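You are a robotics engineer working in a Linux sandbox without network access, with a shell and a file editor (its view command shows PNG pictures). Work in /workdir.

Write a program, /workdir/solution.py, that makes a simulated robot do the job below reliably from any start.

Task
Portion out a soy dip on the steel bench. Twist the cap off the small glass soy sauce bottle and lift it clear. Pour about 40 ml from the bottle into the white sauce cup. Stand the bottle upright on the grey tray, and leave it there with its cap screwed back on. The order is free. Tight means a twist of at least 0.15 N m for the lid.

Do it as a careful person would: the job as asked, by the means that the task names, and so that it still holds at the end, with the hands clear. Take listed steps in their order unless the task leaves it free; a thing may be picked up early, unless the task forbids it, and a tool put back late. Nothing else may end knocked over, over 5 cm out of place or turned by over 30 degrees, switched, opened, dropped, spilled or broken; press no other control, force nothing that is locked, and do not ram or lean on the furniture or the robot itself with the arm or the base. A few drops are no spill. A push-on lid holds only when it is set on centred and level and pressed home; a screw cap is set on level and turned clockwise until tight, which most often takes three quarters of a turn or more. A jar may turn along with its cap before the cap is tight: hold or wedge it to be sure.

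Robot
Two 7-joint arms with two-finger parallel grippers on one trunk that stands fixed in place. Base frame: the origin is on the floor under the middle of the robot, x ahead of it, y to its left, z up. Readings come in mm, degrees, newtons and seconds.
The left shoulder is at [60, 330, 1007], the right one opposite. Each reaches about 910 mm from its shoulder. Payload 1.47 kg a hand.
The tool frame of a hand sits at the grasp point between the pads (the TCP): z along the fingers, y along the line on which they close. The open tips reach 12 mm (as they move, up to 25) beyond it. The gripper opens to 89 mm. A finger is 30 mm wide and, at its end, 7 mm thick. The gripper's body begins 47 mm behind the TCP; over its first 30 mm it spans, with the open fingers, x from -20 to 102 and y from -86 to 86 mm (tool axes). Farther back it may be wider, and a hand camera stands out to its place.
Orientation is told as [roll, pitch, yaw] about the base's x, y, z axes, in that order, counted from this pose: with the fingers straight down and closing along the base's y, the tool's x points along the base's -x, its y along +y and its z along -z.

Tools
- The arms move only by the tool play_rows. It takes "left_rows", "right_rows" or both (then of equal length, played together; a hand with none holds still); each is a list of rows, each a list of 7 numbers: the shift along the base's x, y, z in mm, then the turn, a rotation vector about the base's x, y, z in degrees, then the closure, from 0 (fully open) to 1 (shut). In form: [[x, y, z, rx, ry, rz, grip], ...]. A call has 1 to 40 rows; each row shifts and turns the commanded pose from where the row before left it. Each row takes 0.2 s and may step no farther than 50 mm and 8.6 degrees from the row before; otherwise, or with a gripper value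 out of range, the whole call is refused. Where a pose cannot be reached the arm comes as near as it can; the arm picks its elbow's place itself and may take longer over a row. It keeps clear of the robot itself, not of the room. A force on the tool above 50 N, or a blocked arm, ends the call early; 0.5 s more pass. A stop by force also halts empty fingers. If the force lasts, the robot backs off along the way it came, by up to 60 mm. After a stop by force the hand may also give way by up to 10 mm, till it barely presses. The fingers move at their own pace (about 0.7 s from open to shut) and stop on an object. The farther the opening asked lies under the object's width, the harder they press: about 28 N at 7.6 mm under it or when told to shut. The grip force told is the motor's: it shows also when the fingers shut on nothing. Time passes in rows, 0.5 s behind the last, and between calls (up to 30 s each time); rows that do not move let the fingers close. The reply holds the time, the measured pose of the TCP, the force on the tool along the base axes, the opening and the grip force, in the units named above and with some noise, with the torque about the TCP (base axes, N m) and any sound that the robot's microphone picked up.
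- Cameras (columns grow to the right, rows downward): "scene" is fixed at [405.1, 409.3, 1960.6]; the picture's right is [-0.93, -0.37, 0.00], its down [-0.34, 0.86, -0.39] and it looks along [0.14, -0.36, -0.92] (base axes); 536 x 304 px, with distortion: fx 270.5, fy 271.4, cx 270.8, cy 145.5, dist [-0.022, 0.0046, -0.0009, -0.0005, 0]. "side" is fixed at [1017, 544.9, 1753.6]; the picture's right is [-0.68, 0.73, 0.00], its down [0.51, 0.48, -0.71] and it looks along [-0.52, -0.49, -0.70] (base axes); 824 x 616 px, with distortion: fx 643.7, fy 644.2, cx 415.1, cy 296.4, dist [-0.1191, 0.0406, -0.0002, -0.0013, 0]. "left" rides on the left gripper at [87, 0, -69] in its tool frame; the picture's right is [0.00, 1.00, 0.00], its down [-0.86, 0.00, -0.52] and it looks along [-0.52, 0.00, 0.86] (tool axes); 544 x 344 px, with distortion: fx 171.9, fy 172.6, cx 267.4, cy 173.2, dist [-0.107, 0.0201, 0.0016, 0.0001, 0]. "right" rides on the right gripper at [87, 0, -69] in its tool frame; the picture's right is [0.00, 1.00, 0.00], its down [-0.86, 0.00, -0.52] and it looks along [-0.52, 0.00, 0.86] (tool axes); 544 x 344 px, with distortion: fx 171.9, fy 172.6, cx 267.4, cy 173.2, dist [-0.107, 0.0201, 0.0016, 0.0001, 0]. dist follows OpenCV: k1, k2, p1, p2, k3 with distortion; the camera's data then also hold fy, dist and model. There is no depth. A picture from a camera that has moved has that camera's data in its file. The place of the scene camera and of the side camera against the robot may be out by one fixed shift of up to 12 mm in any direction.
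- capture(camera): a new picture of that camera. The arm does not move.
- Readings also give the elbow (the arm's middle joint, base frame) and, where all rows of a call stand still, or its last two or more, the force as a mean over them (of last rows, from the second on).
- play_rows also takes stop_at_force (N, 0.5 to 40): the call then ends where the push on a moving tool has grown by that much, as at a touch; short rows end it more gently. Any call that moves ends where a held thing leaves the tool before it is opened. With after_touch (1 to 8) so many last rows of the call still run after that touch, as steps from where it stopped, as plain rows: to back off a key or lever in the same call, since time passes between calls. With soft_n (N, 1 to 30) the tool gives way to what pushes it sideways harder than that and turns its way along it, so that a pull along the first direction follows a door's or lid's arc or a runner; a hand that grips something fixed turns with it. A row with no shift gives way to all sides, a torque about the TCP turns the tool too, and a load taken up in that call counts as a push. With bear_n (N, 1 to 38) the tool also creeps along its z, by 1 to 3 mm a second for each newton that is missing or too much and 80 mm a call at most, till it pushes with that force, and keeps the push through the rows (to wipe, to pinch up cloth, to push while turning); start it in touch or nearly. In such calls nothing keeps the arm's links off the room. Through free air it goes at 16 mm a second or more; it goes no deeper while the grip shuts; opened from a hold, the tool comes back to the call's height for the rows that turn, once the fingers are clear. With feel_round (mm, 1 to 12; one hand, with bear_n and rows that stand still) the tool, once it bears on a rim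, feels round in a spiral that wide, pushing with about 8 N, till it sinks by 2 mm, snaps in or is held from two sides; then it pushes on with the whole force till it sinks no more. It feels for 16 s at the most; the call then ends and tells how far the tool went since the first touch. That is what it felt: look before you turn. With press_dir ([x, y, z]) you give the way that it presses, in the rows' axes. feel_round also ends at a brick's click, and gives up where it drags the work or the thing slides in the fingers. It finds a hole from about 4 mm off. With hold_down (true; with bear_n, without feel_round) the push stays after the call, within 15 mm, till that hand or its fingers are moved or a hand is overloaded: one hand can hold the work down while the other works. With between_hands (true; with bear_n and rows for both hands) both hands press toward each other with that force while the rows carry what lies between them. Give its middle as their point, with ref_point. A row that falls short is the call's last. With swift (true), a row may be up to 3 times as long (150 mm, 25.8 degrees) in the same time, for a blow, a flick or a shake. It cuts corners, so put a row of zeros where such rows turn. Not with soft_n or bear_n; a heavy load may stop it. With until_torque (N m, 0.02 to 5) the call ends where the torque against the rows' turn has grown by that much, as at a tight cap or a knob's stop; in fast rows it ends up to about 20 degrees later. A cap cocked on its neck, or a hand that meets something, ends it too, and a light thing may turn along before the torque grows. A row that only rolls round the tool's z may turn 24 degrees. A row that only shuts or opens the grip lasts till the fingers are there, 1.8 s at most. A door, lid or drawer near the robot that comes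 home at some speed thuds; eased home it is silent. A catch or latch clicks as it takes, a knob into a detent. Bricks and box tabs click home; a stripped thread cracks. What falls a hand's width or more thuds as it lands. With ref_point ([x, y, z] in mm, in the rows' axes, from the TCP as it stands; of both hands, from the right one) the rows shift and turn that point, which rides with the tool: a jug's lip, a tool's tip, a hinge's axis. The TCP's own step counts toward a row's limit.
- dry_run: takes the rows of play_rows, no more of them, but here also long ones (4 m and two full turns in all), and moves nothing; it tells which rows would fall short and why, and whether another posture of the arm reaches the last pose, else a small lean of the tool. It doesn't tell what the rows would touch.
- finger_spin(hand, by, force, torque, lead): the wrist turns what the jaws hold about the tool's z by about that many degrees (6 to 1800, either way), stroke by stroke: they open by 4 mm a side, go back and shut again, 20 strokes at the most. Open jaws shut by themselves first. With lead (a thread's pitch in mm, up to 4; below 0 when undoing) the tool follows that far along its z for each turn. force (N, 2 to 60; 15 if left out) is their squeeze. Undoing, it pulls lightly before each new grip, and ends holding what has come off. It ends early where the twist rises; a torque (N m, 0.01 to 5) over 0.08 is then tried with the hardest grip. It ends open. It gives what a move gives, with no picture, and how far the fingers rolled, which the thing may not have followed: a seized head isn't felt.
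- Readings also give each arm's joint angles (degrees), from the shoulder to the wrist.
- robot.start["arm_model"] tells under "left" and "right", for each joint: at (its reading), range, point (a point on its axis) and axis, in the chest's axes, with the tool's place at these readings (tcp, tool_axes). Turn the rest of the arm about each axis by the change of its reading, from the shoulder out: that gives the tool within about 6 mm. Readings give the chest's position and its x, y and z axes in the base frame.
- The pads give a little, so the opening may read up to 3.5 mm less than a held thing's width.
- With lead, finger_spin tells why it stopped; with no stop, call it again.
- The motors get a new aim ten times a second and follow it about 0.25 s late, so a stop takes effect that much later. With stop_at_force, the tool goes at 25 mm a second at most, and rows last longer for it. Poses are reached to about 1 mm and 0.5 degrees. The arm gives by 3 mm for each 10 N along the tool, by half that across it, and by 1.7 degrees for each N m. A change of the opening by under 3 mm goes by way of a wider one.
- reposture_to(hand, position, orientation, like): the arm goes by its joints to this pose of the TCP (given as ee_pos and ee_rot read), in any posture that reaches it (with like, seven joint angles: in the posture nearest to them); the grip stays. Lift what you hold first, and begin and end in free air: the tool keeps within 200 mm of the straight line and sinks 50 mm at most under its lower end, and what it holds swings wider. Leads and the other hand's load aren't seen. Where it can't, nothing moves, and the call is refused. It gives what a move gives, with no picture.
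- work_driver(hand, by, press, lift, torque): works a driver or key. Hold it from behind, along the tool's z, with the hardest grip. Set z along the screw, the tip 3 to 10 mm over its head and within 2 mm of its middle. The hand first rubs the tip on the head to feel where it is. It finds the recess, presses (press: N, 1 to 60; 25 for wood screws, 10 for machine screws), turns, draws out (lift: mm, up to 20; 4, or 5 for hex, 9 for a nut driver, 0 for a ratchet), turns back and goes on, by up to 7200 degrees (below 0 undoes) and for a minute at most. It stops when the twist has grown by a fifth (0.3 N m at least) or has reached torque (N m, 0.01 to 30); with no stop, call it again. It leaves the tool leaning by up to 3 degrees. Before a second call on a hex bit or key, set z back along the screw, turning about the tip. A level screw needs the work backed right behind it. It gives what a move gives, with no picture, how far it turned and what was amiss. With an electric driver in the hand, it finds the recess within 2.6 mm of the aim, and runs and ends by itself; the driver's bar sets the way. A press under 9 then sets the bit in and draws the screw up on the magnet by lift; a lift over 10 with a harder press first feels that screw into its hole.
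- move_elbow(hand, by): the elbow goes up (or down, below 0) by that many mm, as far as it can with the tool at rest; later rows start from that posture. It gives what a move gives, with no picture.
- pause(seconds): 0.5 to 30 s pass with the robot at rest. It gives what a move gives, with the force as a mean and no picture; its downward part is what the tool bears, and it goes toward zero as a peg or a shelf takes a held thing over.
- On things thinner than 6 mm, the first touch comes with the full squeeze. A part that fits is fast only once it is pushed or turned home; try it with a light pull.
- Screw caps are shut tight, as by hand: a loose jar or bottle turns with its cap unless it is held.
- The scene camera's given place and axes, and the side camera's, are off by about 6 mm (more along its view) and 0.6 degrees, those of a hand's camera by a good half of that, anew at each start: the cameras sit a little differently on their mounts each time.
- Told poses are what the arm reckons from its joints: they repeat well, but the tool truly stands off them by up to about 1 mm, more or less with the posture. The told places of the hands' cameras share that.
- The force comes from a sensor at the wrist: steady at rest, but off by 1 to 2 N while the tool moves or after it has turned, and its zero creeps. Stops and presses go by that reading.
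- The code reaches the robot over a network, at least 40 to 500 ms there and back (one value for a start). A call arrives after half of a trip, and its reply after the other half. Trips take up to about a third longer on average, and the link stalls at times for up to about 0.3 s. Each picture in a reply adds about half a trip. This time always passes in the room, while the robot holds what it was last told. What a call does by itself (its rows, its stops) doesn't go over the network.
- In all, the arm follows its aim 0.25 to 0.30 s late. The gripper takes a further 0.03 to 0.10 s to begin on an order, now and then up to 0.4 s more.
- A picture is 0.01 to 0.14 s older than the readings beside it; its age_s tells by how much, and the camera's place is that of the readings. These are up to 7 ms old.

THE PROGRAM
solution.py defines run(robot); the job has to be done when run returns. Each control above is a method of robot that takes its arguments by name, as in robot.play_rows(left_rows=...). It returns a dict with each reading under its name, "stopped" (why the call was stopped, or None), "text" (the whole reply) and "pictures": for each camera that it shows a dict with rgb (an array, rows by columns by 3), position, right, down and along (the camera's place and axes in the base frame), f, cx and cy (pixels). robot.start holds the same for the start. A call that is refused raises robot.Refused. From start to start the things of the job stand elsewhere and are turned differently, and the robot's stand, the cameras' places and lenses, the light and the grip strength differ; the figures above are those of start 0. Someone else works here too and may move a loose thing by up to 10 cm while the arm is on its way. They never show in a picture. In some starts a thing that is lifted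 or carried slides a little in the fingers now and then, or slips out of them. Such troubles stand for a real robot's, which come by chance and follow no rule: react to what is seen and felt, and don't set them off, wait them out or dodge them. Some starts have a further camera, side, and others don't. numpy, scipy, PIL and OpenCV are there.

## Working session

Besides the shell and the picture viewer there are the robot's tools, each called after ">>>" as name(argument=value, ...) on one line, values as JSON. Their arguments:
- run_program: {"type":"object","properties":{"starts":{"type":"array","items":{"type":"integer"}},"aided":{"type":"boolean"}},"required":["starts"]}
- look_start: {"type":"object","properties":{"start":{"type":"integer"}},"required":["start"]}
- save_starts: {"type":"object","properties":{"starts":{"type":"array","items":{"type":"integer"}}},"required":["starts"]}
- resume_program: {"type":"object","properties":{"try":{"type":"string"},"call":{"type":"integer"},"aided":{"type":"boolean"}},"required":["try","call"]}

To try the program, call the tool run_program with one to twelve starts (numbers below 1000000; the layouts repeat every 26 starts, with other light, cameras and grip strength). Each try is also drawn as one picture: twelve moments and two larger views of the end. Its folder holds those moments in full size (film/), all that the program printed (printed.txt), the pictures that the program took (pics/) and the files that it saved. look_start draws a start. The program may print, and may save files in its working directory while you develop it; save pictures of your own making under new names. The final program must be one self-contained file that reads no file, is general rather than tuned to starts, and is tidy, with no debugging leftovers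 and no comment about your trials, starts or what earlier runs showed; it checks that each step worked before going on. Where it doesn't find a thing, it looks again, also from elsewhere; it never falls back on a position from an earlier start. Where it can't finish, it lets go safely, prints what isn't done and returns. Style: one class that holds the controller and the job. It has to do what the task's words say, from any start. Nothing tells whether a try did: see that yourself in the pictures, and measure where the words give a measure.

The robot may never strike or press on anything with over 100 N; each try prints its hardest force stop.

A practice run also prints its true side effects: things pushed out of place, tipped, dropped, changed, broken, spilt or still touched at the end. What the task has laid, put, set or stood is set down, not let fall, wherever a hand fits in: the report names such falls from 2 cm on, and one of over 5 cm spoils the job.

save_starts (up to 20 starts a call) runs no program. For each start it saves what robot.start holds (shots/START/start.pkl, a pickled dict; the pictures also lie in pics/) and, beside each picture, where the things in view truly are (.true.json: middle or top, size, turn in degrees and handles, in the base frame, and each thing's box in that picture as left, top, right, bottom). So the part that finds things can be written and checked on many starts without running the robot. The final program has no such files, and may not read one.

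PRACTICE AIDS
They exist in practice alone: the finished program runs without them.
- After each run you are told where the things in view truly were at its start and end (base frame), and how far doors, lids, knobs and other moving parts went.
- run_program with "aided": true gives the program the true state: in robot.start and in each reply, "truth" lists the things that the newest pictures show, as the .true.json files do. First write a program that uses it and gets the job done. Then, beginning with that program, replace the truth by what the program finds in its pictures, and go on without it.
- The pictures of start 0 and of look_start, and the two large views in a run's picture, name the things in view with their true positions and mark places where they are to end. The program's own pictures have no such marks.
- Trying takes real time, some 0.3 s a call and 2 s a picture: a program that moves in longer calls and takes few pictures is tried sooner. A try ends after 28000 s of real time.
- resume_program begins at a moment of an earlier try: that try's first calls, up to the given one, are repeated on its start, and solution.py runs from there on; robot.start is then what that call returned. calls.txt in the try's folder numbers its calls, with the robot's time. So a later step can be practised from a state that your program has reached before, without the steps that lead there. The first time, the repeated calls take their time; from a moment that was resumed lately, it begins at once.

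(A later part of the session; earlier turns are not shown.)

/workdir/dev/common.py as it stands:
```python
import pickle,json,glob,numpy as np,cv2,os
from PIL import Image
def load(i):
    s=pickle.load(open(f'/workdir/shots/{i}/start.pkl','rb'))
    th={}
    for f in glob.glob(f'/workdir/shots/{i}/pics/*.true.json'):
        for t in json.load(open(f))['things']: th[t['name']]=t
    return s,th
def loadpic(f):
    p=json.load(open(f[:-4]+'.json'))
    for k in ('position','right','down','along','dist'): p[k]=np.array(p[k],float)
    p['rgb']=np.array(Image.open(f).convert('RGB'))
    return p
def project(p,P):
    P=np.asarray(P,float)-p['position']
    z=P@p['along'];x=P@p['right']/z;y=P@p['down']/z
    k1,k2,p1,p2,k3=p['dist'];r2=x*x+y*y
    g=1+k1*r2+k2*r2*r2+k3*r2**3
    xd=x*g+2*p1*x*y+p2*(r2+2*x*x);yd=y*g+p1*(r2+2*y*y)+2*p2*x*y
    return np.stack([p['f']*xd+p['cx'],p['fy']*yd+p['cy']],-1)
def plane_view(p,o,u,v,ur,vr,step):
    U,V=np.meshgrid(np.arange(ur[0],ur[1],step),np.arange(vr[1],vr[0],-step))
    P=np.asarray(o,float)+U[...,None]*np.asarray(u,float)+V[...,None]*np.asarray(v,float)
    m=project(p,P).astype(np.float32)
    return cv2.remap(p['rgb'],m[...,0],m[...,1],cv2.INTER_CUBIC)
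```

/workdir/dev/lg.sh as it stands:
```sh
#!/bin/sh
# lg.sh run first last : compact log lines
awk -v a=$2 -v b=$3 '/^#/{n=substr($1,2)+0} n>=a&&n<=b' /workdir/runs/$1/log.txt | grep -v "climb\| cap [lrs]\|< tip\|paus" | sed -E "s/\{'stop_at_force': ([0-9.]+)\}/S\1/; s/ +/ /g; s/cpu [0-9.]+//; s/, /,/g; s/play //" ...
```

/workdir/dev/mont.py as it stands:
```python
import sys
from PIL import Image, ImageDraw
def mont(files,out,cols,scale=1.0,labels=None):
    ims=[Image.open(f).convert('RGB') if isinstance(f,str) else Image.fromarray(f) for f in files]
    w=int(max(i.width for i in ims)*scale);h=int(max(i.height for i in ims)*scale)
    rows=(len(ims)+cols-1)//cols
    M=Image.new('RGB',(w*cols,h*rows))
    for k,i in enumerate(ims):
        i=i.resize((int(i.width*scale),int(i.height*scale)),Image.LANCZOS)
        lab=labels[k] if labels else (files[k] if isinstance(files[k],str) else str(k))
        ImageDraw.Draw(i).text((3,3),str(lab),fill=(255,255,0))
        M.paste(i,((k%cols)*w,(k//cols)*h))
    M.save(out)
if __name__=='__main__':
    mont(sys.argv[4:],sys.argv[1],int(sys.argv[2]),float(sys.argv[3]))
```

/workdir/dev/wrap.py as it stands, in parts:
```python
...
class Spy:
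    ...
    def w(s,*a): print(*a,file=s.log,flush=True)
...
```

View /workdir/runs/018_start29/film.png

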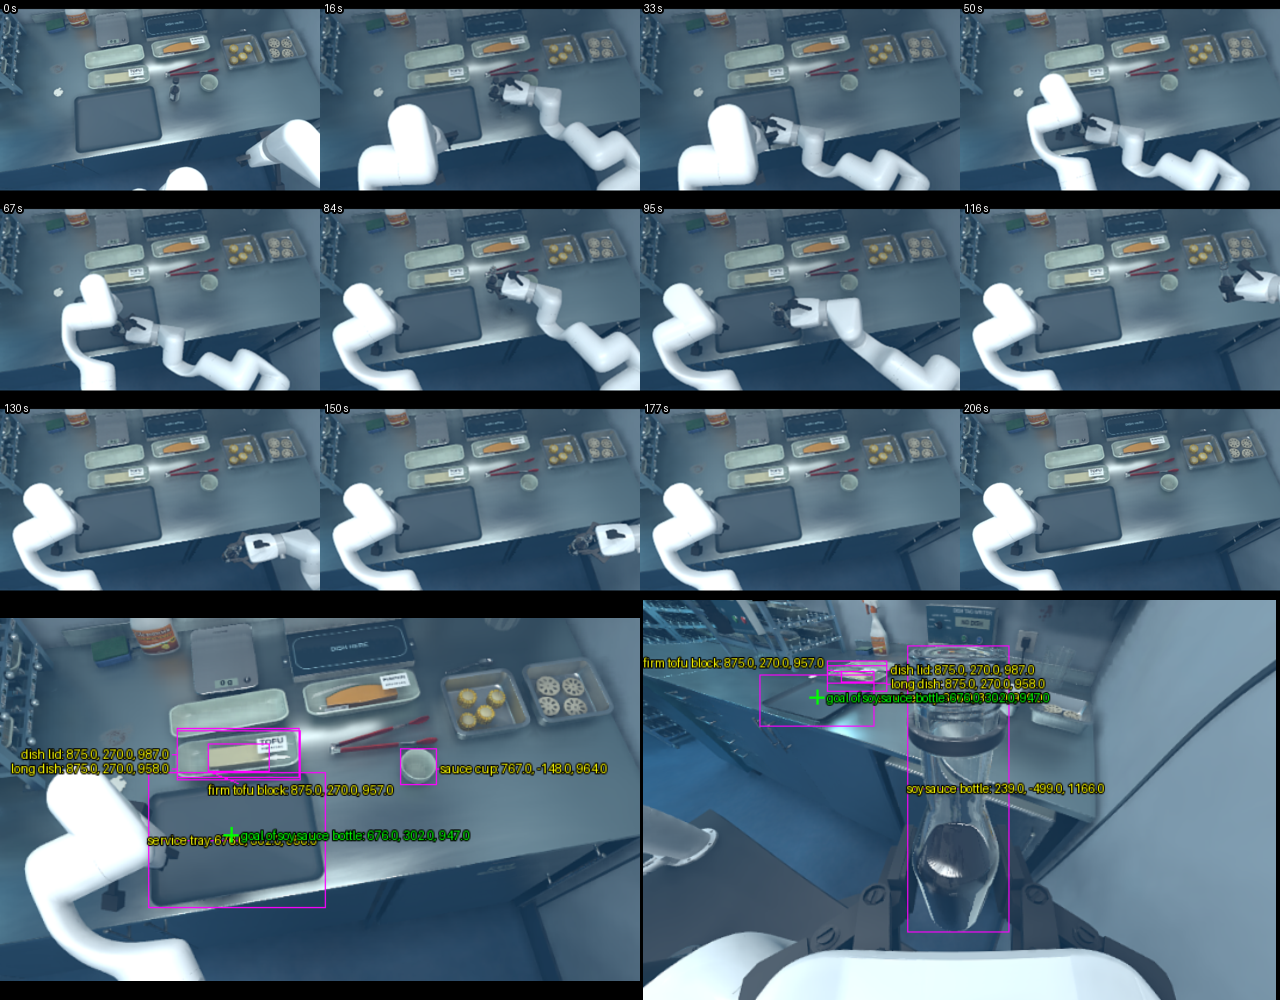

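```bash
cd /workdir && cat runs/018_start30/printed.txt | cut -c1-150| head -20; sh dev/lg.sh 018_start30 14 200 | cut -c1-210 | grep -v "S20" | head -150
```

```text
fault ('cap', 34, 1)
fault ('nudge', 'survey', 1, 'cup', [-70, 70, 0])
Trouble: the bottle slipped.
Trouble: the cap does not go over the neck.
Trouble: the bottle is not to be found.
Trouble: the bottle is not to be found.
Trouble: the bottle is not to be found.
Trouble: the bottle is not to be found.
Not done: screwing the cap back on, leaving the bottle upright on the tray.
 < see_hold [ 652.3 12.9 1009.7]  [ 1. 84.8 15. ]
#15 18.7 r 5 [626.9,157.1,1098.6]  F [-0.6,0.8,-2.7] Tz -0.03 w 88.8 44.7 27.9 soy[628,161,1104]y-160t0  lid[627,161,1190]y-160t0 
#16 20.3 r 4 [608.5,275.3,1100.2]  F [-0.1,0.9,-3.3] Tz 0.03 w 88.8 44.7 28.2 soy[610,279,1105]y-162t0  lid[609,279,1191]y-162t0 
 < find_tray None  (array([680.,250.,0.]),array([610.,280.,944.]))
 < see_hold [ 609.8 280.7 1012.3]  [ 2.5 85.6 15. ]
#19 22.3 r 4 [607.6,273.6,1055.1]  F [-0.1,0.8,-3.0] Tz 0.0 w 88.8 44.7 27.8 soy[609,277,1060]y-162t0  lid[608,278,1146]y-162t0 
 < see_hold [609.6 278.7 967.3]  [ 2.5 85.6 15. ]
#21 26.0 r 16 S2.5 [608.0,274.1,1030.5]  F [0.2,-0.1,0.1] Tz 0.0 w 88.8 44.7 28.4 soy[609,278,1036]y-162t0  lid[609,278,1122]y-162t0 ['STOP 14 (right hand): FORCE']
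 < stand_bottle None  
#23 27.8 r 1 [608.0,274.1,1030.5]  F [0.14,-0.14,0.08] Tz 0.02 w 88.8 57.1 0.0 soy[609,278,1035]y-162t0  lid[609,278,1121]y-162t0 
 < see_hold [610.6 279. 943.1]  [ 2.5 85.6 15. ]
#25 29.4 r 3 [609.3,275.2,1023.5]  F [0.4,-0.1,0.4] Tz 0.06 w 88.8 57.1 0.1 soy[609,278,1035]y-162t0  lid[609,278,1121]y-162t0 
#26 31.0 r 1 [608.8,275.2,1022.8]  F [0.03,0.03,-0.17] Tz 0.0 w 88.8 44.7 27.9 soy[610,278,1035]y-162t0  lid[610,278,1121]y-162t0 
 < steady_bottle None  
#27 32.2 l 1 [449.9,280.0,1290.0]  F [-0.35,0.39,-0.48] Tz 0.0 w 42.8 44.7 0.0 soy[610,278,1035]y-162t0  lid[610,278,1121]y-162t0 
#28 34.8 l 6 [610.2,278.9,1182.8]  F [-0.2,0.4,-0.2] Tz 0.0 w 42.8 44.7 0.1 soy[610,278,1035]y-162t0  lid[610,278,1121]y-162t0 
#29 36.2 l 4 [610.1,278.1,1182.7]  F [-1.6,0.1,-1.7] Tz 0.02 w 42.8 44.7 0.1 soy[610,278,1035]y-162t0  lid[610,278,1121]y-162t0 
#31 37.8 l 4 [610.1,279.6,1182.8]  F [-0.5,0.4,-0.3] Tz 0.02 w 42.8 44.7 0.0 soy[610,278,1036]y-162t0  lid[610,278,1122]y-162t0 
#33 40.3 l 4 [611.0,279.0,1138.5]  F [-0.3,0.1,-0.2] Tz 0.01 w 42.8 44.7 0.2 soy[610,278,1035]y-162t0  lid[610,277,1121]y-162t0 
#34 41.7 l 1 [611.0,278.9,1138.8]  F [-0.23,0.02,-0.21] Tz 0.01 w 27.3 44.7 28.0 soy[610,278,1036]y-162t0  lid[610,278,1122]y-162t0 
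 < take_cap 0.0  [ 611.1 278.8 1138.5]
 INJECT lift_cap
#35 43.1 l 4 [610.9,279.1,1139.0]  F [-0.5,0.1,-0.5] Tz -0.09 w 27.3 44.7 28.0 soy[610,278,1036]y-161t0  lid[610,278,1122]y-142t0 
#36 47.0 l 16 [611.4,278.4,1141.9]  F [-0.4,-0.7,-0.3] Tz 0.01 w 27.3 44.7 28.1 soy[610,278,1036]y-162t0  lid[610,278,1125]y165t0 
#37 49.0 l 7 [611.3,278.7,1176.2]  F [-0.3,0.2,-0.3] Tz 0.01 w 27.3 44.7 28.2 soy[610,277,1036]y-162t0  lid[610,279,1159]y165t0 
#38 50.2 l 3 [610.7,279.2,1182.3]  F [-0.5,0.1,-0.6] Tz 0.0 w 35.7 44.7 0.1 soy[610,277,1036]y-162t0  lid[610,278,1125]y163t0 
#39 51.5 l 1 [610.8,278.8,1183.0]  F [-0.5,0.6,-0.3] Tz 0.01 w 0.0 44.7 22.7 soy[610,277,1036]y-162t0  lid[610,278,1125]y163t0 
#40 52.3 l 1 [610.8,278.8,1183.1]  F [-0.39,0.29,-0.34] Tz 0.01 w 0.0 44.7 22.2 soy[610,277,1036]y-162t0  lid[610,278,1125]y163t0 
#41 53.5 l 1 [610.8,278.8,1183.0]  F [-0.37,0.31,-0.33] Tz 0.01 w 42.8 44.7 0.1 soy[610,277,1036]y-162t0  lid[610,278,1125]y163t0 
#42 54.6 l 2 [610.9,279.0,1182.0]  F [-0.3,0.2,0.0] Tz 0.02 w 42.8 44.7 0.0 soy[610,277,1036]y-162t0  lid[610,278,1125]y163t0 
#43 57.2 l 10 [610.7,279.1,1182.3]  F [-2.1,-0.1,-1.7] Tz 0.0 w 42.8 44.7 0.0 soy[610,277,1036]y-162t0  lid[610,278,1125]y163t0 
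#45 58.8 l 4 [611.0,279.1,1182.3]  F [-0.1,-0.2,-0.3] Tz 0.01 w 42.8 44.7 0.0 soy[610,277,1036]y-162t0  lid[610,278,1125]y163t0 
#47 60.5 l 4 [611.4,278.8,1138.9]  F [-0.4,0.2,0.2] Tz 0.01 w 42.8 44.7 0.1 soy[610,277,1036]y-162t0  lid[610,278,1125]y163t0 
#48 61.7 l 1 [611.6,278.9,1138.9]  F [-0.45,-0.07,-0.23] Tz 0.01 w 27.5 44.7 28.1 soy[610,278,1036]y-162t0  lid[610,278,1125]y163t0 
 < take_cap 0.0  [ 611. 278.9 1138.5]
#49 63.2 l 4 [611.4,278.9,1139.1]  F [0.1,1.0,-0.8] Tz -0.57 w 27.3 44.1 28.1 soy[609,277,1036]y-156t0  lid[609,276,1125]y170t0 
#50 66.8 l 15 [609.7,276.6,1141.4]  F [-7.1,-1.8,-1.7] Tz -0.52 w 27.5 44.7 27.5 soy[612,274,1036]y-152t1  lid[614,274,1125]y175t1 
#51 69.0 l 8 S4 [610.9,278.8,1161.6]  F [0.0,0.0,0.2] Tz 0.0 w 27.5 44.3 27.5 soy[609,276,1036]y-154t2  lid[616,276,1145]y175t1 
#52 70.2 l 3 [611.0,278.4,1180.1]  F [-0.1,-0.5,0.0] Tz 0.0 w 27.5 44.3 28.0 soy[609,276,1036]y-154t2  lid[616,276,1163]y175t1 
#53 71.1 l 1 [610.9,278.7,1180.4]  F [-0.03,-0.1,-0.07] Tz 0.0 w 27.5 44.3 27.8 soy[609,276,1036]y-154t2  lid[616,276,1164]y175t1 
 < lift_cap True  
#55 72.1 l 1 [610.9,278.7,1180.4]  F [-0.05,-0.16,-0.09] Tz 0.0 w 27.5 44.3 27.7 soy[609,276,1036]y-154t2  lid[616,276,1164]y175t1 
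#56 73.7 l 5 [570.7,398.6,1198.3]  F [0.0,-0.1,0.1] Tz 0.0 w 27.3 44.3 27.8 soy[609,276,1036]y-154t2  lid[576,396,1182]y178t1 
 < uncap None  
#57 75.7 r 4 [608.6,275.2,1093.9]  F [-0.2,0.7,0.9] Tz -0.01 w 27.3 21.2 27.6 soy[608,274,1036]y-155t0  lid[576,396,1182]y178t1 
#58 76.5 l 1 [570.9,398.3,1198.5]  F [-0.07,0.03,0.14] Tz 0.01 w 27.3 21.2 28.1 soy[608,274,1036]y-155t0  lid[576,396,1182]y178t1 
#59 77.3 l 1 [570.8,398.3,1198.5]  F [-0.06,0.02,0.14] Tz 0.01 w 27.3 21.2 28.0 soy[608,274,1036]y-155t0  lid[576,396,1182]y178t1 
 < put_down None  
#61 79.6 r 1 [609.2,274.9,1093.3]  F [0.06,-0.03,0.24] Tz 0.08 w 27.3 88.8 0.1 soy[607,274,1035]y-155t0  lid[576,396,1182]y178t1 
#62 81.0 r 4 [578.6,200.8,1117.2]  F [0.2,-0.1,-0.2] Tz 0.04 w 27.3 88.8 0.2 soy[607,274,1035]y-155t0  lid[576,396,1182]y178t1 
#63 82.0 r 2 [578.6,201.1,1174.3]  F [0.3,-0.2,-0.3] Tz 0.04 w 27.3 88.8 0.0 soy[607,274,1035]y-155t0  lid[576,396,1182]y178t1 
 < clear_right None  
#64 83.4 r 3 [589.4,165.5,1177.8]  F [0.8,0.1,0.0] Tz 0.08 w 27.3 88.8 0.0 soy[607,274,1035]y-155t0  lid[576,396,1182]y178t1 
 < sight [606.4 267.4 944. ]  
#66 85.8 r 3 [585.2,153.6,1068.7]  F [0.3,-0.4,-0.3] Tz 0.04 w 27.3 88.8 0.1 soy[607,274,1035]y-155t0  lid[576,396,1182]y178t1 
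 < sight [607.1 273. 944. ]  
#68 87.2 r 2 [595.5,213.4,1047.1]  F [0.1,-0.3,-0.6] Tz 0.01 w 27.3 88.8 0.0 soy[607,274,1035]y-155t0  lid[576,396,1182]y178t1 
 < sight [607.6 272.4 944. ]  
#70 89.0 r 4 [606.9,268.8,1031.0]  F [0.0,-0.1,0.2] Tz 0.0 w 27.3 88.8 0.0 soy[607,274,1035]y-155t0  lid[576,396,1182]y178t1 
#71 90.7 r 1 [606.3,268.5,1030.5]  F [0.26,-0.05,0.22] Tz 0.03 w 27.3 45.1 27.6 soy[607,274,1035]y-155t0  lid[576,396,1182]y178t1 
 < take_bottle None  
#72 91.7 r 1 [606.3,268.6,1030.6]  F [0.29,-0.21,0.25] Tz 0.02 w 27.3 58.0 0.0 soy[607,274,1035]y-155t0  lid[576,396,1182]y178t1 
 < see_hold [607.8 272.3 944.8]  [ 1. 84. 15.]
#74 93.4 r 4 [605.4,268.6,1023.2]  F [0.4,0.1,0.1] Tz 0.04 w 27.3 58.0 0.0 soy[607,274,1035]y-155t0  lid[576,396,1182]y-179t1 
#75 95.7 r 1 [605.6,268.6,1023.6]  F [0.05,-0.14,0.01] Tz 0.02 w 27.3 44.3 27.8 soy[608,274,1035]y-156t0  lid[576,396,1182]y-179t1 
 < steady_bottle None  
#76 97.2 r 4 [605.9,268.5,1092.4]  F [0.2,0.1,-2.6] Tz 0.03 w 27.3 44.3 28.5 soy[608,274,1104]y-156t0  lid[576,396,1182]y-179t1 
 < see_hold [ 608.4 272.7 1012.6]  [ 2.5 78.8 5. ]
#78 99.3 r 6 [601.3,88.2,1090.0]  F [0.4,-0.1,-2.3] Tz 0.06 w 27.3 44.3 28.0 soy[603,93,1102]y-157t0  lid[576,396,1182]y-179t1 
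#79 100.9 r 5 [596.3,-61.4,1088.7]  F [0.3,0.3,-2.9] Tz 0.04 w 27.3 44.3 28.5 soy[599,-56,1100]y-159t0  lid[576,396,1182]y-179t1 
#80 102.7 r 6 [545.9,-67.9,1087.9]  F [0.7,-0.3,-2.9] Tz 0.09 w 27.3 44.3 28.1 soy[554,-63,1097]y-148t35  lid[576,396,1182]y-179t1 
 < sight [ 700.8 -140.8 940. ]  
#82 104.6 r 4 [620.8,-129.1,1088.3]  F [0.5,-0.4,-2.2] Tz 0.08 w 27.3 44.3 27.9 soy[630,-126,1097]y-157t35  lid[576,396,1182]y-179t1 
 < sight [ 701. -140.6 940. ]  
 < see_hold [ 579.3 -113.8 1021.4]  [ 2.5 78.8 5. ]
#85 105.9 r 1 [620.5,-128.8,1088.1]  F [0.1,-0.4,-2.4] Tz 0.04 w 27.3 44.3 28.0 soy[630,-125,1097]y-157t35  lid[576,396,1182]y-179t1 
#86 107.7 r 6 [597.4,-123.3,1027.8]  F [0.6,-0.3,-2.4] Tz 0.08 w 27.3 44.3 28.0 soy[610,-121,1031]y-152t64  lid[576,396,1182]y-179t1 
 < see_hold [ 531. -103.3 989.4]  [ 2.5 78.8 5. ]
 < sight [ 700.7 -141.1 940. ]  
 < aim_at_cup None  
#101 119.4 r 3 [594.3,-122.6,1017.6]  F [0.4,-0.2,-2.1] Tz 0.05 w 27.3 44.3 28.0 soy[607,-120,1019]y-142t72  lid[576,396,1182]y-179t1 
#102 120.8 r 4 [593.4,-122.4,1010.8]  F [-0.2,0.1,-1.8] Tz -0.03 w 27.3 44.3 27.8 soy[606,-120,1011]y-132t78  lid[576,396,1182]y-179t1 
 < gauge None  [78. 0.2]
#106 124.4 r 2 [591.9,-122.0,1007.5]  F [-0.1,-0.2,-2.6] Tz -0.01 w 27.3 44.3 27.7 soy[605,-120,1007]y-127t81  lid[576,396,1182]y-179t1 
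 < gauge None  [80.5 1.8]
#110 128.0 r 2 [591.3,-121.5,1008.8]  F [0.0,-0.1,-2.5] Tz 0.0 w 27.3 44.1 27.3 soy[604,-119,1008]y-121t83  lid[576,396,1182]y-179t1 
 < gauge None  [83. 1.1]
#114 131.5 r 2 [591.0,-121.8,1014.0]  F [0.2,0.0,-2.3] Tz 0.03 w 27.3 44.1 28.1 soy[604,-120,1012]y-116t85  lid[576,396,1182]y-179t1 
 < gauge None  [85.5 20.9]
 < gauge None  [85.5 27.5]
#124 139.8 r 1 [591.3,-121.6,1015.7]  F [0.3,0.1,-2.6] Tz 0.05 w 27.3 44.1 27.6 soy[604,-119,1014]y-113t86  lid[576,396,1182]y-179t1 
 < gauge None  [86.4 35.1]
 < gauge None  [86.4 37.4]
#134 148.7 r 4 [593.7,-121.5,1015.3]  F [-0.3,0.0,-1.9] Tz -0.05 w 27.3 44.1 27.6 soy[607,-119,1016]y-138t74  lid[576,396,1182]y-179t1 
#135 150.9 r 8 [621.5,-129.1,1088.0]  F [0.2,0.5,-2.3] Tz 0.01 w 27.3 44.1 27.5 soy[631,-125,1097]y-157t35  lid[576,396,1182]y-179t1 
 < gauge None  [35. 42.6]
 < see_hold [ 579.7 -113.8 1021.8]  [ 2.5 78.8 5. ]
#143 158.2 r 6 [672.0,-130.3,1087.7]  F [0.2,-0.2,-1.7] Tz 0.05 w 27.3 44.1 27.4 soy[675,-125,1100]y-168t0  lid[576,396,1182]y-179t1 
 < pour None  
#144 159.8 r 5 [649.8,13.9,1089.8]  F [0.5,-0.1,-2.2] Tz 0.08 w 27.3 44.1 27.8 soy[652,19,1102]y-163t0  lid[576,396,1182]y-179t1 
#145 161.6 r 5 [626.1,158.2,1090.9]  F [0.1,0.0,-1.9] Tz 0.04 w 27.3 44.1 28.0 soy[628,164,1103]y-159t0  lid[576,396,1182]y-179t1 
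#146 163.0 r 4 [607.4,272.7,1092.3]  F [0.7,-0.4,-1.8] Tz 0.13 w 27.3 44.1 27.4 soy[610,278,1104]y-156t0  lid[576,396,1182]y-179t1 
 < find_tray None  (array([680.,250.,0.]),array([610.,280.,944.]))
 < see_hold [ 610.3 278.1 1012.3]  [ 2.5 78.8 5. ]
#149 165.0 r 4 [607.9,272.4,1046.5]  F [0.4,0.1,-2.1] Tz 0.04 w 27.3 44.1 27.9 soy[610,278,1058]y-156t0  lid[576,396,1182]y-179t1 
 < see_hold [610.4 277.3 966.6]  [ 2.5 78.8 5. ]
#151 168.6 r 16 S2.5 [607.7,273.2,1023.8]  F [0.6,0.2,0.2] Tz 0.06 w 27.3 44.1 28.0 soy[610,278,1036]y-156t0  lid[576,396,1182]y-179t1 ['STOP 13 (right hand): FORCE']
 < stand_bottle None  
#153 170.4 r 1 [607.7,273.1,1023.8]  F [-0.05,0.05,-0.03] Tz -0.03 w 27.3 57.5 0.1 soy[610,279,1035]y-156t0  lid[576,396,1182]y-179t1 
 < see_hold [611.2 279.3 943.7]  [ 4. 78.8 5. ]
#155 171.5 r 1 [609.6,275.2,1023.4]  F [-0.3,-0.3,0.1] Tz -0.06 w 27.3 57.5 0.0 soy[610,279,1035]y-156t0  lid[576,396,1182]y-179t1 
#156 173.3 r 1 [609.6,275.1,1023.4]  F [-0.31,-0.31,-0.38] Tz -0.04 w 27.3 44.1 28.4 soy[611,279,1036]y-157t0  lid[576,396,1182]y-179t1 
 < steady_bottle None  
#157 175.1 l 6 [611.5,278.8,1179.8]  F [0.1,-0.2,-0.4] Tz 0.0 w 26.9 44.1 27.8 soy[611,279,1036]y-157t0  lid[616,276,1166]y-176t1 
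#158 176.1 l 1 [611.4,278.9,1179.9]  F [-0.08,0.03,-0.06] Tz 0.0 w 26.9 44.1 28.1 soy[611,279,1036]y-157t0  lid[616,276,1166]y-176t1 
#160 177.3 l 2 [610.6,278.0,1168.1]  F [-0.4,-0.2,0.0] Tz 0.0 w 26.9 44.1 28.0 soy[611,279,1036]y-157t0  lid[615,276,1154]y-176t1 
#161 180.3 l 20 S3 [610.7,278.4,1150.1]  F [0.1,0.2,0.6] Tz 0.0 w 26.9 44.1 27.5 soy[611,279,1035]y-157t0  lid[615,276,1136]y-176t1 ['STOP 12 (left hand): FORCE']
#162 182.5 l 8 {'bear_n': 6} [610.6,278.5,1150.0]  F [0.23,-0.2,5.27] Tz 0.0 w 26.9 44.1 27.5 soy[611,279,1035]y-157t0  lid[615,276,1136]y-176t1 
#163 199.3 l 8 {'bear_n': 6,'feel_round': 5} [614.3,282.2,1150.1]  F [0.26,-0.12,5.98] Tz -0.08 w 26.9 44.1 28.2 soy[613,279,1036]y-157t1  lid[619,280,1136]y-177t1 ['the left tool went since the first touch: [3
#164 200.1 l 1 [617.0,283.4,1166.7]  F [0.2,-0.2,-0.4] Tz -0.01 w 26.9 44.1 27.9 soy[611,278,1036]y-157t0  lid[622,281,1152]y-177t1 
#165 201.1 l 1 [612.3,280.0,1176.7]  F [-0.2,0.0,0.1] Tz 0.0 w 26.9 44.1 27.8 soy[611,279,1036]y-157t0  lid[617,278,1163]y-176t1 
#166 202.0 l 1 [612.4,280.1,1176.3]  F [0.1,0.17,-0.02] Tz 0.01 w 26.9 44.1 27.8 soy[611,279,1036]y-157t0  lid[617,278,1162]y-176t1 
#168 203.3 l 2 [612.8,280.2,1164.6]  F [0.3,0.3,-0.1] Tz 0.0 w 26.9 44.1 27.9 soy[611,279,1036]y-157t0  lid[617,278,1150]y-176t1 
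#169 205.8 l 20 S3 [612.6,280.5,1150.2]  F [0.1,0.0,0.6] Tz -0.01 w 26.9 44.1 27.9 soy[611,279,1036]y-157t0  lid[618,278,1136]y-176t1 ['STOP 9 (left hand): FORCE']
#170 208.0 l 8 {'bear_n': 6} [612.7,280.4,1150.1]  F [-0.31,0.02,5.18] Tz 0.0 w 26.9 44.1 28.0 soy[611,279,1036]y-157t0  lid[618,278,1136]y-176t1 
#171 224.8 l 8 {'bear_n': 6,'feel_round': 8} [617.8,276.5,1150.1]  F [-1.07,-1.12,5.98] Tz -0.01 w 26.9 44.1 27.4 soy[611,278,1036]y-157t0  lid[623,274,1136]y-176t1 ['the left tool went since the first touch: [
#172 225.7 l 1 [617.8,275.2,1166.7]  F [0.3,-0.4,-0.2] Tz -0.02 w 26.9 44.1 27.9 soy[611,279,1036]y-157t1  lid[623,273,1153]y-176t1 
#173 226.6 l 1 [610.6,277.1,1177.7]  F [0.1,0.1,-0.1] Tz -0.01 w 26.9 44.1 28.2 soy[611,279,1036]y-157t1  lid[615,275,1163]y-176t1 
#174 227.4 l 1 [610.5,277.1,1177.5]  F [0.0,-0.02,-0.06] Tz 0.0 w 26.9 44.1 28.3 soy[611,279,1036]y-157t1  lid[615,275,1163]y-176t1 
#176 228.7 l 2 [610.8,279.8,1165.4]  F [-0.3,-0.4,-0.2] Tz -0.01 w 26.9 44.1 27.7 soy[611,279,1036]y-157t1  lid[616,277,1151]y-176t1 
#177 231.3 l 20 S3 [610.7,279.2,1150.3]  F [0.2,0.0,0.3] Tz 0.01 w 26.9 44.1 28.2 soy[611,279,1036]y-157t1  lid[615,277,1136]y-176t1 ['STOP 10 (left hand): FORCE']
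#178 233.5 l 8 {'bear_n': 6} [610.4,279.1,1150.2]  F [0.22,0.05,5.51] Tz 0.01 w 26.9 44.1 28.0 soy[611,279,1036]y-157t1  lid[615,276,1136]y-176t1 
#179 250.3 l 8 {'bear_n': 6,'feel_round': 11} [620.1,279.3,1150.3]  F [0.13,-0.04,5.9] Tz 0.0 w 26.9 44.1 28.5 soy[612,278,1036]y-157t1  lid[625,277,1136]y-179t1 ['the left tool went since the first touch: [9.6
#180 251.2 l 1 [621.0,277.9,1166.9]  F [0.0,0.8,-0.4] Tz 0.0 w 26.9 44.1 27.9 soy[610,280,1036]y-157t2  lid[626,275,1153]y-179t1 
#181 252.0 l 1 [621.2,278.2,1176.6]  F [0.0,0.5,-0.3] Tz 0.0 w 26.9 44.1 28.3 soy[611,279,1036]y-157t2  lid[626,275,1163]y-179t2 
#182 253.7 l 5 [571.5,397.4,1194.2]  F [-0.2,0.3,-0.4] Tz 0.0 w 26.9 44.1 27.7 soy[611,279,1036]y-157t2  lid[576,395,1180]y-179t1 
 < put_down None  
#184 255.7 r 1 [609.6,274.9,1023.0]  F [0.17,0.24,0.27] Tz -0.02 w 26.9 88.4 0.0 soy[610,277,1035]y-157t0  lid[576,394,1181]y-179t1 
#185 257.3 r 4 [579.6,200.9,1048.3]  F [0.0,0.6,0.2] Tz -0.03 w 26.9 88.4 0.1 soy[610,277,1035]y-157t0  lid[577,395,1181]y-179t1 
#186 258.7 r 4 [579.8,201.7,1174.3]  F [-0.4,0.5,-0.3] Tz -0.07 w 26.9 88.4 0.0 soy[610,277,1035]y-157t0  lid[577,395,1181]y-179t1 
 < clear_right None  
#187 260.1 r 3 [589.8,164.7,1178.5]  F [-0.2,-0.2,-0.2] Tz -0.04 w 26.9 88.4 0.0 soy[610,277,1035]y-157t0  lid[577,395,1181]y-179t1 
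 < sight None  
#189 264.1 r 12 [600.5,-280.5,1239.7]  F [0.0,-0.8,0.6] Tz 0.05 w 26.9 88.4 0.0 soy[610,277,1035]y-157t0  lid[577,395,1181]y-179t1 
 < scan [522. 156. 940.]  
#194 268.3 r 9 [520.4,39.4,1175.9]  F [-0.2,0.2,-0.2] Tz -0.05 w 26.9 88.4 0.0 soy[610,277,1035]y-157t0  lid[577,395,1181]y-179t1 
 < sight [610. 281.4 940. ]  
#196 270.2 r 4 [588.8,167.0,1175.7]  F [0.0,-0.4,0.5] Tz -0.02 w 26.9 88.4 0.0 soy[610,277,1035]y-157t0  lid[577,395,1181]y-179t1 
 < sight None  
#198 274.0 r 10 [520.3,-179.5,1239.8]  F [0.0,0.1,0.5] Tz -0.01 w 26.9 88.4 0.0 soy[610,277,1035]y-157t0  lid[577,395,1181]y-179t1 
```

```bash
cd /workdir && for r in 27 28 29 19 17 32 34 36 38; do echo "== $r: $(grep -v fault runs/018_start$r/printed.txt | cut -c1-50 | head -4| tr '\n' '|')"; done; for r in 27 29 19; do echo == $r; awk '/INJECT lift_cap/{p=1} /< uncap/{p=0} p' runs/018_start$r/log.txt | grep -E " l play 1[0-9] | l play 4 |< take_cap|< lift_cap|INJECT" | sed -E 's/q \[[^]]*\]//; s/sau\[[^]]*\][^ ]*//; s/ +/ /g; s/, /,/g' | cut -c1-150 | head -24; done; cat dev/ringset.py | head -40; cat dev/off.py
```

```text
== 27: Trouble: the bottle slipped.|Trouble: the bottle slipped.|Done: about 41 ml poured; the bottle stands capped|
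== 28: Trouble: the bottle slipped.|Trouble: the bottle slipped.|Done: about 39 ml poured; the bottle stands capped|
== 29: Trouble: the right hand did not get there (None).|Trouble while letting go: the right hand did not g|Trouble: the right hand did not get there (stopped|Trouble while letting go: the right hand did not g|
== 19: Trouble: the fingers missed the cap.|Trouble: the fingers missed the cap.|Trouble: the fingers missed the cap.|Trouble: the fingers missed the cap.|
== 17: Trouble: the cap does not go over the neck.|Done: about 43 ml poured; the bottle stands capped|
== 32: Done: about 41 ml poured; the bottle stands capped|
== 34: Done: about 37 ml poured; the bottle stands capped|
== 36: Trouble: the bottle slipped.|Done: about 40 ml poured; the bottle stands capped|
== 38: Trouble: the bottle slipped.|Done: about 39 ml poured; the bottle stands capped|
== 27
 INJECT lift_cap
#50 62.6 l play 4 [542.2,354.1,1138.9] F [-0.7,0.5,1.0] Tz -0.11 w 27.6 43.9 28.2 soy[542,353,1035]y-150t0 lid[542,353,1122]y-131t0 
#51 66.5 l play 16 [542.9,353.8,1141.8] F [-0.3,-0.1,0.4] Tz -0.01 w 27.6 43.9 28.0 soy[542,354,1035]y-150t0 lid[542,354,1125]y175t0 
#52 67.9 l play 4 [542.6,353.7,1157.8] F [0.0,-0.1,-0.1] Tz -0.01 w 27.6 43.9 28.3 soy[542,354,1035]y-150t0 lid[542,353,1141]y175t0 
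#58 76.0 l play 11 [541.4,354.7,1182.2] F [-0.7,-0.5,1.8] Tz 0.0 w 42.3 43.9 0.0 soy[542,353,1035]y-150t0 lid[542,354,1125]y174t0 
#60 77.6 l play 4 [541.6,355.5,1182.4] F [-0.1,-0.1,0.6] Tz -0.01 w 42.3 43.9 0.1 soy[542,353,1035]y-150t0 lid[542,354,1125]y174t0 
#62 79.3 l play 4 [542.5,354.2,1138.7] F [-0.2,0.3,0.8] Tz -0.01 w 42.3 43.9 0.0 soy[542,353,1035]y-150t0 lid[542,353,1125]y174t0 
 < take_cap 0.0 cpu 0.1 [ 542.4 353.7 1138.5]
#64 82.0 l play 4 [543.3,355.5,1138.8] F [2.2,2.3,0.5] Tz -0.48 w 27.6 43.9 27.4 soy[541,353,1036]y-149t1 lid[540,352,1125]y177t1 
#65 85.8 l play 16 [541.1,350.6,1141.6] F [-7.9,-4.9,-0.6] Tz -0.42 w 27.6 43.7 27.7 soy[543,346,1036]y-119t2 lid[545,349,1125]y-152t2 
 < lift_cap True cpu 0.0 
== 29
 INJECT lift_cap
#35 46.5 l play 4 [608.9,296.6,1138.8] F [0.5,0.3,0.6] Tz -0.11 w 27.2 44.4 28.1 soy[609,297,1036]y142t0 lid[609,297,1122]y162t0 
#36 50.4 l play 16 [608.8,296.7,1141.7] F [0.3,0.3,-0.1] Tz 0.0 w 27.2 44.4 28.0 soy[610,296,1036]y142t0 lid[609,297,1125]y109t0 
#43 60.9 l play 10 [609.2,298.0,1182.9] F [0.5,0.8,1.3] Tz 0.02 w 43.2 44.4 0.0 soy[609,297,1036]y142t0 lid[610,297,1125]y109t0 
#45 62.7 l play 4 [609.3,298.1,1182.5] F [0.2,0.3,0.1] Tz 0.0 w 43.2 44.4 0.1 soy[609,296,1036]y142t0 lid[610,297,1125]y109t0 
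#47 64.5 l play 4 [608.5,297.1,1138.9] F [0.2,0.5,0.7] Tz 0.0 w 43.2 44.4 0.0 soy[609,297,1036]y142t0 lid[609,297,1125]y109t0 
 < take_cap 0.0 cpu 0.1 [ 608.4 296.7 1138.5]
#49 67.1 l play 4 [608.5,296.9,1139.0] F [0.1,0.6,0.7] Tz -0.68 w 27.2 44.0 28.0 soy[609,297,1035]y145t0 lid[609,297,1125]y114t0 
#50 70.8 l play 15 [608.9,296.8,1141.9] F [2.6,0.8,-1.3] Tz -0.35 w 27.2 44.4 27.7 soy[609,297,1036]y147t0 lid[608,297,1125]y116t0 
 < lift_cap True cpu 0.0 
== 19
 INJECT lift_cap
#35 47.7 l play 4 [611.5,304.3,1137.8] F [0.1,0.7,0.4] Tz -0.12 w 27.1 44.4 27.9 soy[611,304,1036]y-34t0 lid[611,304,1122]y-15t0 
#36 51.7 l play 16 [611.8,303.8,1141.4] F [0.3,0.0,0.0] Tz -0.01 w 27.1 44.4 28.3 soy[611,304,1036]y-34t0 lid[611,304,1125]y-68t0 
#43 62.7 l play 10 [610.6,305.0,1182.1] F [0.5,0.2,0.1] Tz -0.04 w 42.7 44.4 0.0 soy[611,304,1035]y-34t0 lid[611,304,1125]y-67t0 
#45 64.7 l play 4 [611.2,303.9,1182.0] F [-0.1,-0.1,0.2] Tz 0.0 w 42.7 44.4 0.0 soy[611,304,1035]y-34t0 lid[611,304,1125]y-67t0 
#47 66.6 l play 4 [611.5,303.7,1138.8] F [0.2,0.2,-0.1] Tz -0.01 w 42.7 44.4 0.2 soy[611,304,1035]y-34t0 lid[611,304,1125]y-67t0 
 < take_cap 0.0 cpu 0.1 [ 611.5 304. 1138.5]
 INJECT lift_cap
#49 70.4 l play 4 [611.9,304.1,1140.3] F [1.3,-0.9,-0.7] Tz 0.0 w 27.1 44.4 27.8 soy[612,304,1035]y-34t0 lid[611,304,1126]y-63t0 
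#50 75.0 l play 15 [611.6,305.1,1142.5] F [0.3,0.1,-0.1] Tz -0.01 w 27.1 44.4 28.3 soy[611,304,1036]y-34t0 lid[611,305,1129]y-126t0 
#57 85.5 l play 10 [610.7,304.1,1182.4] F [0.7,0.3,-0.4] Tz -0.04 w 42.7 44.4 0.1 soy[611,304,1036]y-34t0 lid[608,306,1131]y-122t23 
#59 87.4 l play 4 [610.3,304.3,1182.8] F [0.1,0.1,0.0] Tz -0.01 w 42.7 44.4 0.0 soy[611,304,1036]y-34t0 lid[608,305,1131]y-122t23 
 < take_cap 5.083709821428556 cpu 0.1 [ 608.5 306.9 1138.5]
 INJECT lift_cap
#63 91.8 l play 4 [608.6,306.2,1144.4] F [0.2,-3.0,-0.1] Tz -0.05 w 26.9 44.4 27.2 soy[611,306,1036]y-34t1 lid[608,306,1135]y-105t18 
#64 95.6 l play 15 [608.6,307.1,1147.5] F [0.3,0.3,-0.2] Tz -0.01 w 26.9 44.4 27.8 soy[612,304,1036]y-34t0 lid[608,307,1138]y-169t18 
#65 98.4 l play 10 [608.5,306.5,1192.1] F [0.2,0.2,0.1] Tz 0.0 w 26.9 44.4 27.6 soy[611,304,1036]y-34t0 lid[607,307,1182]y-169t18 
#71 107.7 l play 10 [611.1,304.1,1182.2] F [0.7,0.4,0.0] Tz -0.04 w 42.7 44.4 0.1 soy[611,304,1036]y-34t0 lid[713,349,953]y-161t180 
#73 109.5 l play 4 [611.2,304.1,1182.0] F [0.0,0.1,0.0] Tz 0.0 w 42.7 44.4 0.0 soy[611,304,1036]y-34t0 lid[713,349,953]y-161t180 
#75 111.5 l play 4 [612.1,306.3,1139.4] F [0.2,0.5,-0.1] Tz 0.0 w 42.7 44.4 0.1 soy[611,304,1036]y-34t0 lid[713,349,953]y-161t180 
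#98 141.4 l play 4 [609.8,305.0,1182.9] F [0.7,-0.1,0.4] Tz -0.05 w 42.5 44.4 0.1 soy[610,304,1035]y-34t0 lid[713,349,953]y-161t180 
#100 143.3 l play 4 [609.9,305.6,1181.5] F [0.0,0.6,-0.1] Tz 0.01 w 42.5 44.4 0.0 soy[610,304,1035]y-34t0 lid[713,349,953]y-161t180 
#102 145.2 l play 4 [607.8,303.9,1138.2] F [0.1,0.4,-0.1] Tz 0.0 w 42.5 44.4 0.0 soy[610,304,1035]y-34t0 lid[713,349,953]y-161t180 
#125 174.6 l play 4 [608.1,305.6,1182.1] F [0.6,0.0,-1.0] Tz -0.01 w 42.0 44.4 0.1 soy[609,305,1035]y-33t0 lid[713,349,953]y-161t180 
from off import *
import re,pickle
def captures(d):
    """(picture file, camera, following '<' line, last state line) for each capture of a run"""
    fs=[f for f in sorted(glob.glob(d+'/pics/*.png')) if '/000_' not in f];L=open(d+'/log.txt').read().split('\n');k=0;last=None;out=[]
    for i,l in enumerate(L):
        if re.match(r'#\d+ cap',l):
            nx=next((x for x in L[i+1:] if not x.startswith('      ')),'');out.append((fs[k],l.split()[-1],nx,last));k+=1
        elif l.startswith('#'): last=l
    return out
def thing(l,n):
    m=re.search(n+r'\[([^]]*)\]y(-?\d+)t(\d+)',l);return np.array(eval(m.group(1)),float),int(m.group(3))
if __name__=='__main__':
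    S=[]
    for d in sys.argv[1:]:
        for f,cam,nx,l in captures(d):
            if '< see_' not in nx: continue
            c,t=thing(l,'soy');lid,_=thing(l,'lid');w=float(re.search(r' w [\d.]+ ([\d.]+)',l).group(1))
            J,p=job(f,w);P,X=J.pose('right');pitch=np.degrees(np.arcsin(-X[2,2])) if t<20 else 5.
            frame=X@from_side(0,pitch).T;pad=P+PAD_DEPTH*X[:,2];rel=(c-pad)@frame
            S.append(dict(f=f,w=w,pitch=pitch,open=np.linalg.norm(lid-c)>100,ahead=rel[0],h=91.3-rel[2],t=t))
        print(d[-8:],' '.join('%.0f/%.0f/%d'%(s['ahead'],s['h'],s['t']) for s in S if s['f'].startswith(d+'/')))
    pickle.dump(S,open('/workdir/dev/ring.pkl','wb'))
import sys;sys.path.insert(0,'/workdir/dev')
from common import load,loadpic
import prog,glob,json,os
from prog import *
from mont import mont
np.set_printoptions(precision=2,suppress=True,linewidth=200)
class Fake:
    def capture(s,camera): return {'pictures':{camera:s.pic}}
_m={}
def job(f,width=45):
    run=os.path.dirname(f);p=loadpic(f);J=SoyDip.__new__(SoyDip)
    if run not in _m: _m[run]={h:SoyDip.measure_mount(loadpic(f'{run}/000_{h}.png' if os.path.exists(f'{run}/000_{h}.png') else sorted(glob.glob('/workdir/runs/*_'+run.split('/')[-2].split('_')[1]+f'/pics/000_{h}.png'))[0])) for h in('left','right')}
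    J.mounts=_m[run];J.robot=Fake();J.robot.pic=p;h=f[:-4].split('_')[-1]
    tool=np.array([p['right'],p['down'],p['along']]).T@CAMERA_AXES
    J.now={h+'_width':width,h+'_ee_pos':p['position']-tool@CAMERA_AT,h+'_ee_rot':Rotation.from_matrix(tool@FINGERS_DOWN).as_euler('xyz',degrees=True)}
    return J,p
def draw(im,view,parts,foot,k=1,col=(255,0,0)):
    for u in project(view,silhouette(parts,np.array([foot],float),view.position)[0])[0]:
        cv2.circle(im,tuple(np.int32((u+.5)*k*16-8)),16,col,-1,cv2.LINE_AA,4)
    return im
```

```bash
cd /workdir && cat > dev/moved.py <<'E'
import re,sys,glob,numpy as np
for d in sys.argv[1:]:
    try: L=[l for l in open(d+'/log.txt') if l.startswith('#')]
    except: continue
    out=[]
    for n in('soy','sau'):
        prev=None
        for l in L:
            m=re.search(n+r'\[([^]]*)\]',l);w=re.search(r' w ([\d.]+) ([\d.]+)',l)
            if not m or not w: continue
            p=np.array(eval(m.group(1)),float);held=float(w.group(2))<50 and n=='soy'
            if prev is not None and not held and not ph and np.linalg.norm(p-prev)>4: out.append((l.split()[0],n,(p-prev).tolist()))
            prev=p;ph=held
    if out: print(d,out)
E
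python3 dev/moved.py runs/01[0-8]*; ls -d runs/0* | wc -l; for r in 27 28; do grep -B1 -A0 -E " w [0-9.]+ (2[0-9]|3[0-8])\.[0-9] " runs/018_start$r/log.txt | grep " r play [3-9]" | sed -E 's/q \[[^]]*\]//; s/sau\[[^]]*\][^ ]*//; s/ +/ /g; s/, /,/g' | cut -c1-150; done
```

```text
runs/016_start8 [('#9', 'sau', [-1.0, 11.0, 6.0]), ('#11', 'sau', [2.0, -3.0, -6.0])]
runs/018_start36 [('#18', 'soy', [-2.0, -4.0, -1.0])]
52
#13 16.4 r play 7 [555.4,-10.8,1096.7] F [-0.49,0.33,-1.68] Tz -0.24 w 88.8 34.5 27.7 soy[556,-10,1060]y-146t0 lid[556,-11,1146]y-146t0 
#15 21.8 r play 40 {'stop_at_force': 1.5} [555.9,-9.9,1068.2] F [-0.2,-0.1,-0.4] Tz 0.01 w 88.8 34.5 27.9 soy[556,-10,1032]y-146t0 lid[557,-10,1118]y-
#72 94.8 r play 4 [540.1,351.2,1092.8] F [0.1,0.2,0.2] Tz -0.01 w 27.6 21.2 27.5 soy[540,348,1036]y-120t0 lid[507,473,1182]y-152t1 
#13 18.8 r play 4 [792.6,-59.0,1095.9] F [-1.7,-0.3,-2.8] Tz -0.15 w 88.8 21.6 27.8 soy[795,-56,1037]y14t0 lid[795,-55,1123]y14t0 
#15 21.8 r play 40 {'stop_at_force': 1.5} [792.1,-59.2,1090.4] F [0.3,0.3,0.4] Tz 0.01 w 88.8 21.6 27.8 soy[795,-55,1032]y14t0 lid[795,-56,1118]y14t0 
#27 36.7 r play 7 [792.2,-58.7,1096.0] F [-0.11,-0.01,-2.47] Tz 0.01 w 88.8 36.4 27.9 soy[795,-56,1062]y13t0 lid[794,-56,1148]y13t0 
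#29 42.5 r play 40 {'stop_at_force': 1.5} [793.4,-58.2,1065.6] F [0.3,0.2,-0.5] Tz 0.01 w 88.8 36.4 27.9 soy[796,-55,1032]y13t0 lid[795,-55,1118]y13t0
```

```bash
cd /workdir && awk '/< steady_bottle/{c++} c>=2' runs/018_start17/log.txt | grep -v "climb\| cap [lrs]" | sed -E 's/q \[[^]]*\]//; s/sau\[[^]]*\][^ ]*//; s/ +/ /g; s/, /,/g; s/cpu [0-9.]+//' | cut -c1-175 | grep -E "<|bear_n|stop_at_force.: 3|until" | head -60
```

```text
 < steady_bottle None  
#130 145.3 l play 20 {'stop_at_force': 3} [614.0,306.9,1154.3] F [0.2,0.2,0.7] Tz 0.0 w 27.1 43.9 27.6 soy[611,303,1035]y145t0 lid[615,306,1138]y112t8 ['STOP 9 (left hand): FO
#131 147.5 l play 8 {'bear_n': 6} [613.9,306.7,1154.1] F [0.01,0.28,5.24] Tz -0.01 w 27.1 43.9 27.9 soy[611,302,1035]y145t0 lid[615,306,1138]y112t8 
#132 164.4 l play 8 {'bear_n': 6,'feel_round': 5} [615.3,311.1,1153.8] F [-0.45,-0.19,5.86] Tz -0.01 w 27.1 43.9 27.3 soy[613,301,1036]y144t0 lid[616,310,1137]y114t8 ['the lef
#138 170.5 l play 20 {'stop_at_force': 3} [615.3,306.2,1154.1] F [0.0,-0.1,0.6] Tz 0.0 w 27.1 43.9 27.9 soy[611,303,1036]y145t0 lid[616,306,1138]y112t8 ['STOP 7 (left hand): F
#139 172.8 l play 8 {'bear_n': 6} [615.3,306.5,1153.9] F [-0.17,-0.35,5.33] Tz 0.01 w 27.1 43.9 27.9 soy[611,303,1035]y145t0 lid[616,306,1138]y112t8 
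#140 189.6 l play 8 {'bear_n': 6,'feel_round': 8} [619.3,310.5,1154.4] F [-0.26,-0.64,5.85] Tz -0.05 w 27.1 43.9 28.3 soy[613,302,1036]y144t1 lid[620,310,1138]y111t8 ['the lef
#146 195.5 l play 20 {'stop_at_force': 3} [615.1,306.9,1154.2] F [0.3,0.0,0.6] Tz 0.0 w 27.1 43.9 28.0 soy[611,303,1036]y144t1 lid[616,306,1138]y111t8 ['STOP 7 (left hand): FO
#147 197.8 l play 8 {'bear_n': 6} [615.0,307.0,1154.0] F [0.08,-0.14,5.1] Tz -0.01 w 27.1 43.9 27.8 soy[611,303,1036]y144t1 lid[616,306,1138]y111t8 
#148 214.6 l play 8 {'bear_n': 6,'feel_round': 11} [615.8,312.1,1154.2] F [0.22,-0.72,6.13] Tz -0.02 w 27.1 43.9 27.7 soy[612,303,1036]y144t1 lid[617,311,1138]y113t8 ['the lef
 < put_down None  
 < clear_right None  
 < sight [610.5 305. 944. ]  
 < sight [610.7 301. 944. ]  
 < sight [610.7 298.7 944. ]  
 < take_bottle None  
 < see_hold [611.3 298.7 944.3]  [ 2.5 84. 15. ]
 < steady_bottle None  
#172 241.8 l play 20 {'stop_at_force': 3} [614.1,300.3,1154.1] F [0.0,0.0,0.7] Tz 0.0 w 27.1 43.9 27.6 soy[612,301,1035]y143t0 lid[615,300,1138]y112t8 ['STOP 7 (left hand): FO
#173 244.1 l play 8 {'bear_n': 6} [614.6,300.7,1153.9] F [-0.99,-0.42,5.38] Tz 0.0 w 27.1 43.9 27.9 soy[612,301,1035]y143t0 lid[616,300,1138]y112t8 
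#174 261.3 l play 8 {'bear_n': 6,'feel_round': 5} [611.3,304.0,1141.6] F [0.0,-0.53,5.53] Tz 0.0 w 27.1 43.9 27.9 soy[613,301,1036]y143t1 lid[613,303,1125]y111t8 ['the left to
 < set_cap_on None  
 < take_cap 0.0  [ 613.3 302.8 1138.5]
#183 274.2 l play 15 {'until_torque': 0.2} [612.0,301.1,1134.8] F [-3.8,-1.0,0.5] Tz 0.0 w 27.7 43.9 27.9 soy[615,300,1036]y143t1 lid[614,298,1122]y-118t2 
#184 276.6 l play 15 {'until_torque': 0.18} [612.2,303.4,1133.6] F [-1.2,0.3,0.0] Tz -0.19 w 28.7 43.9 27.6 soy[615,300,1036]y143t1 lid[613,300,1122]y-154t1 ['STOP 7 (left han
 < screw_down True  
 < recap None  
 < sight [616.9 299.6 944. ]  
 < withdraw None  
```

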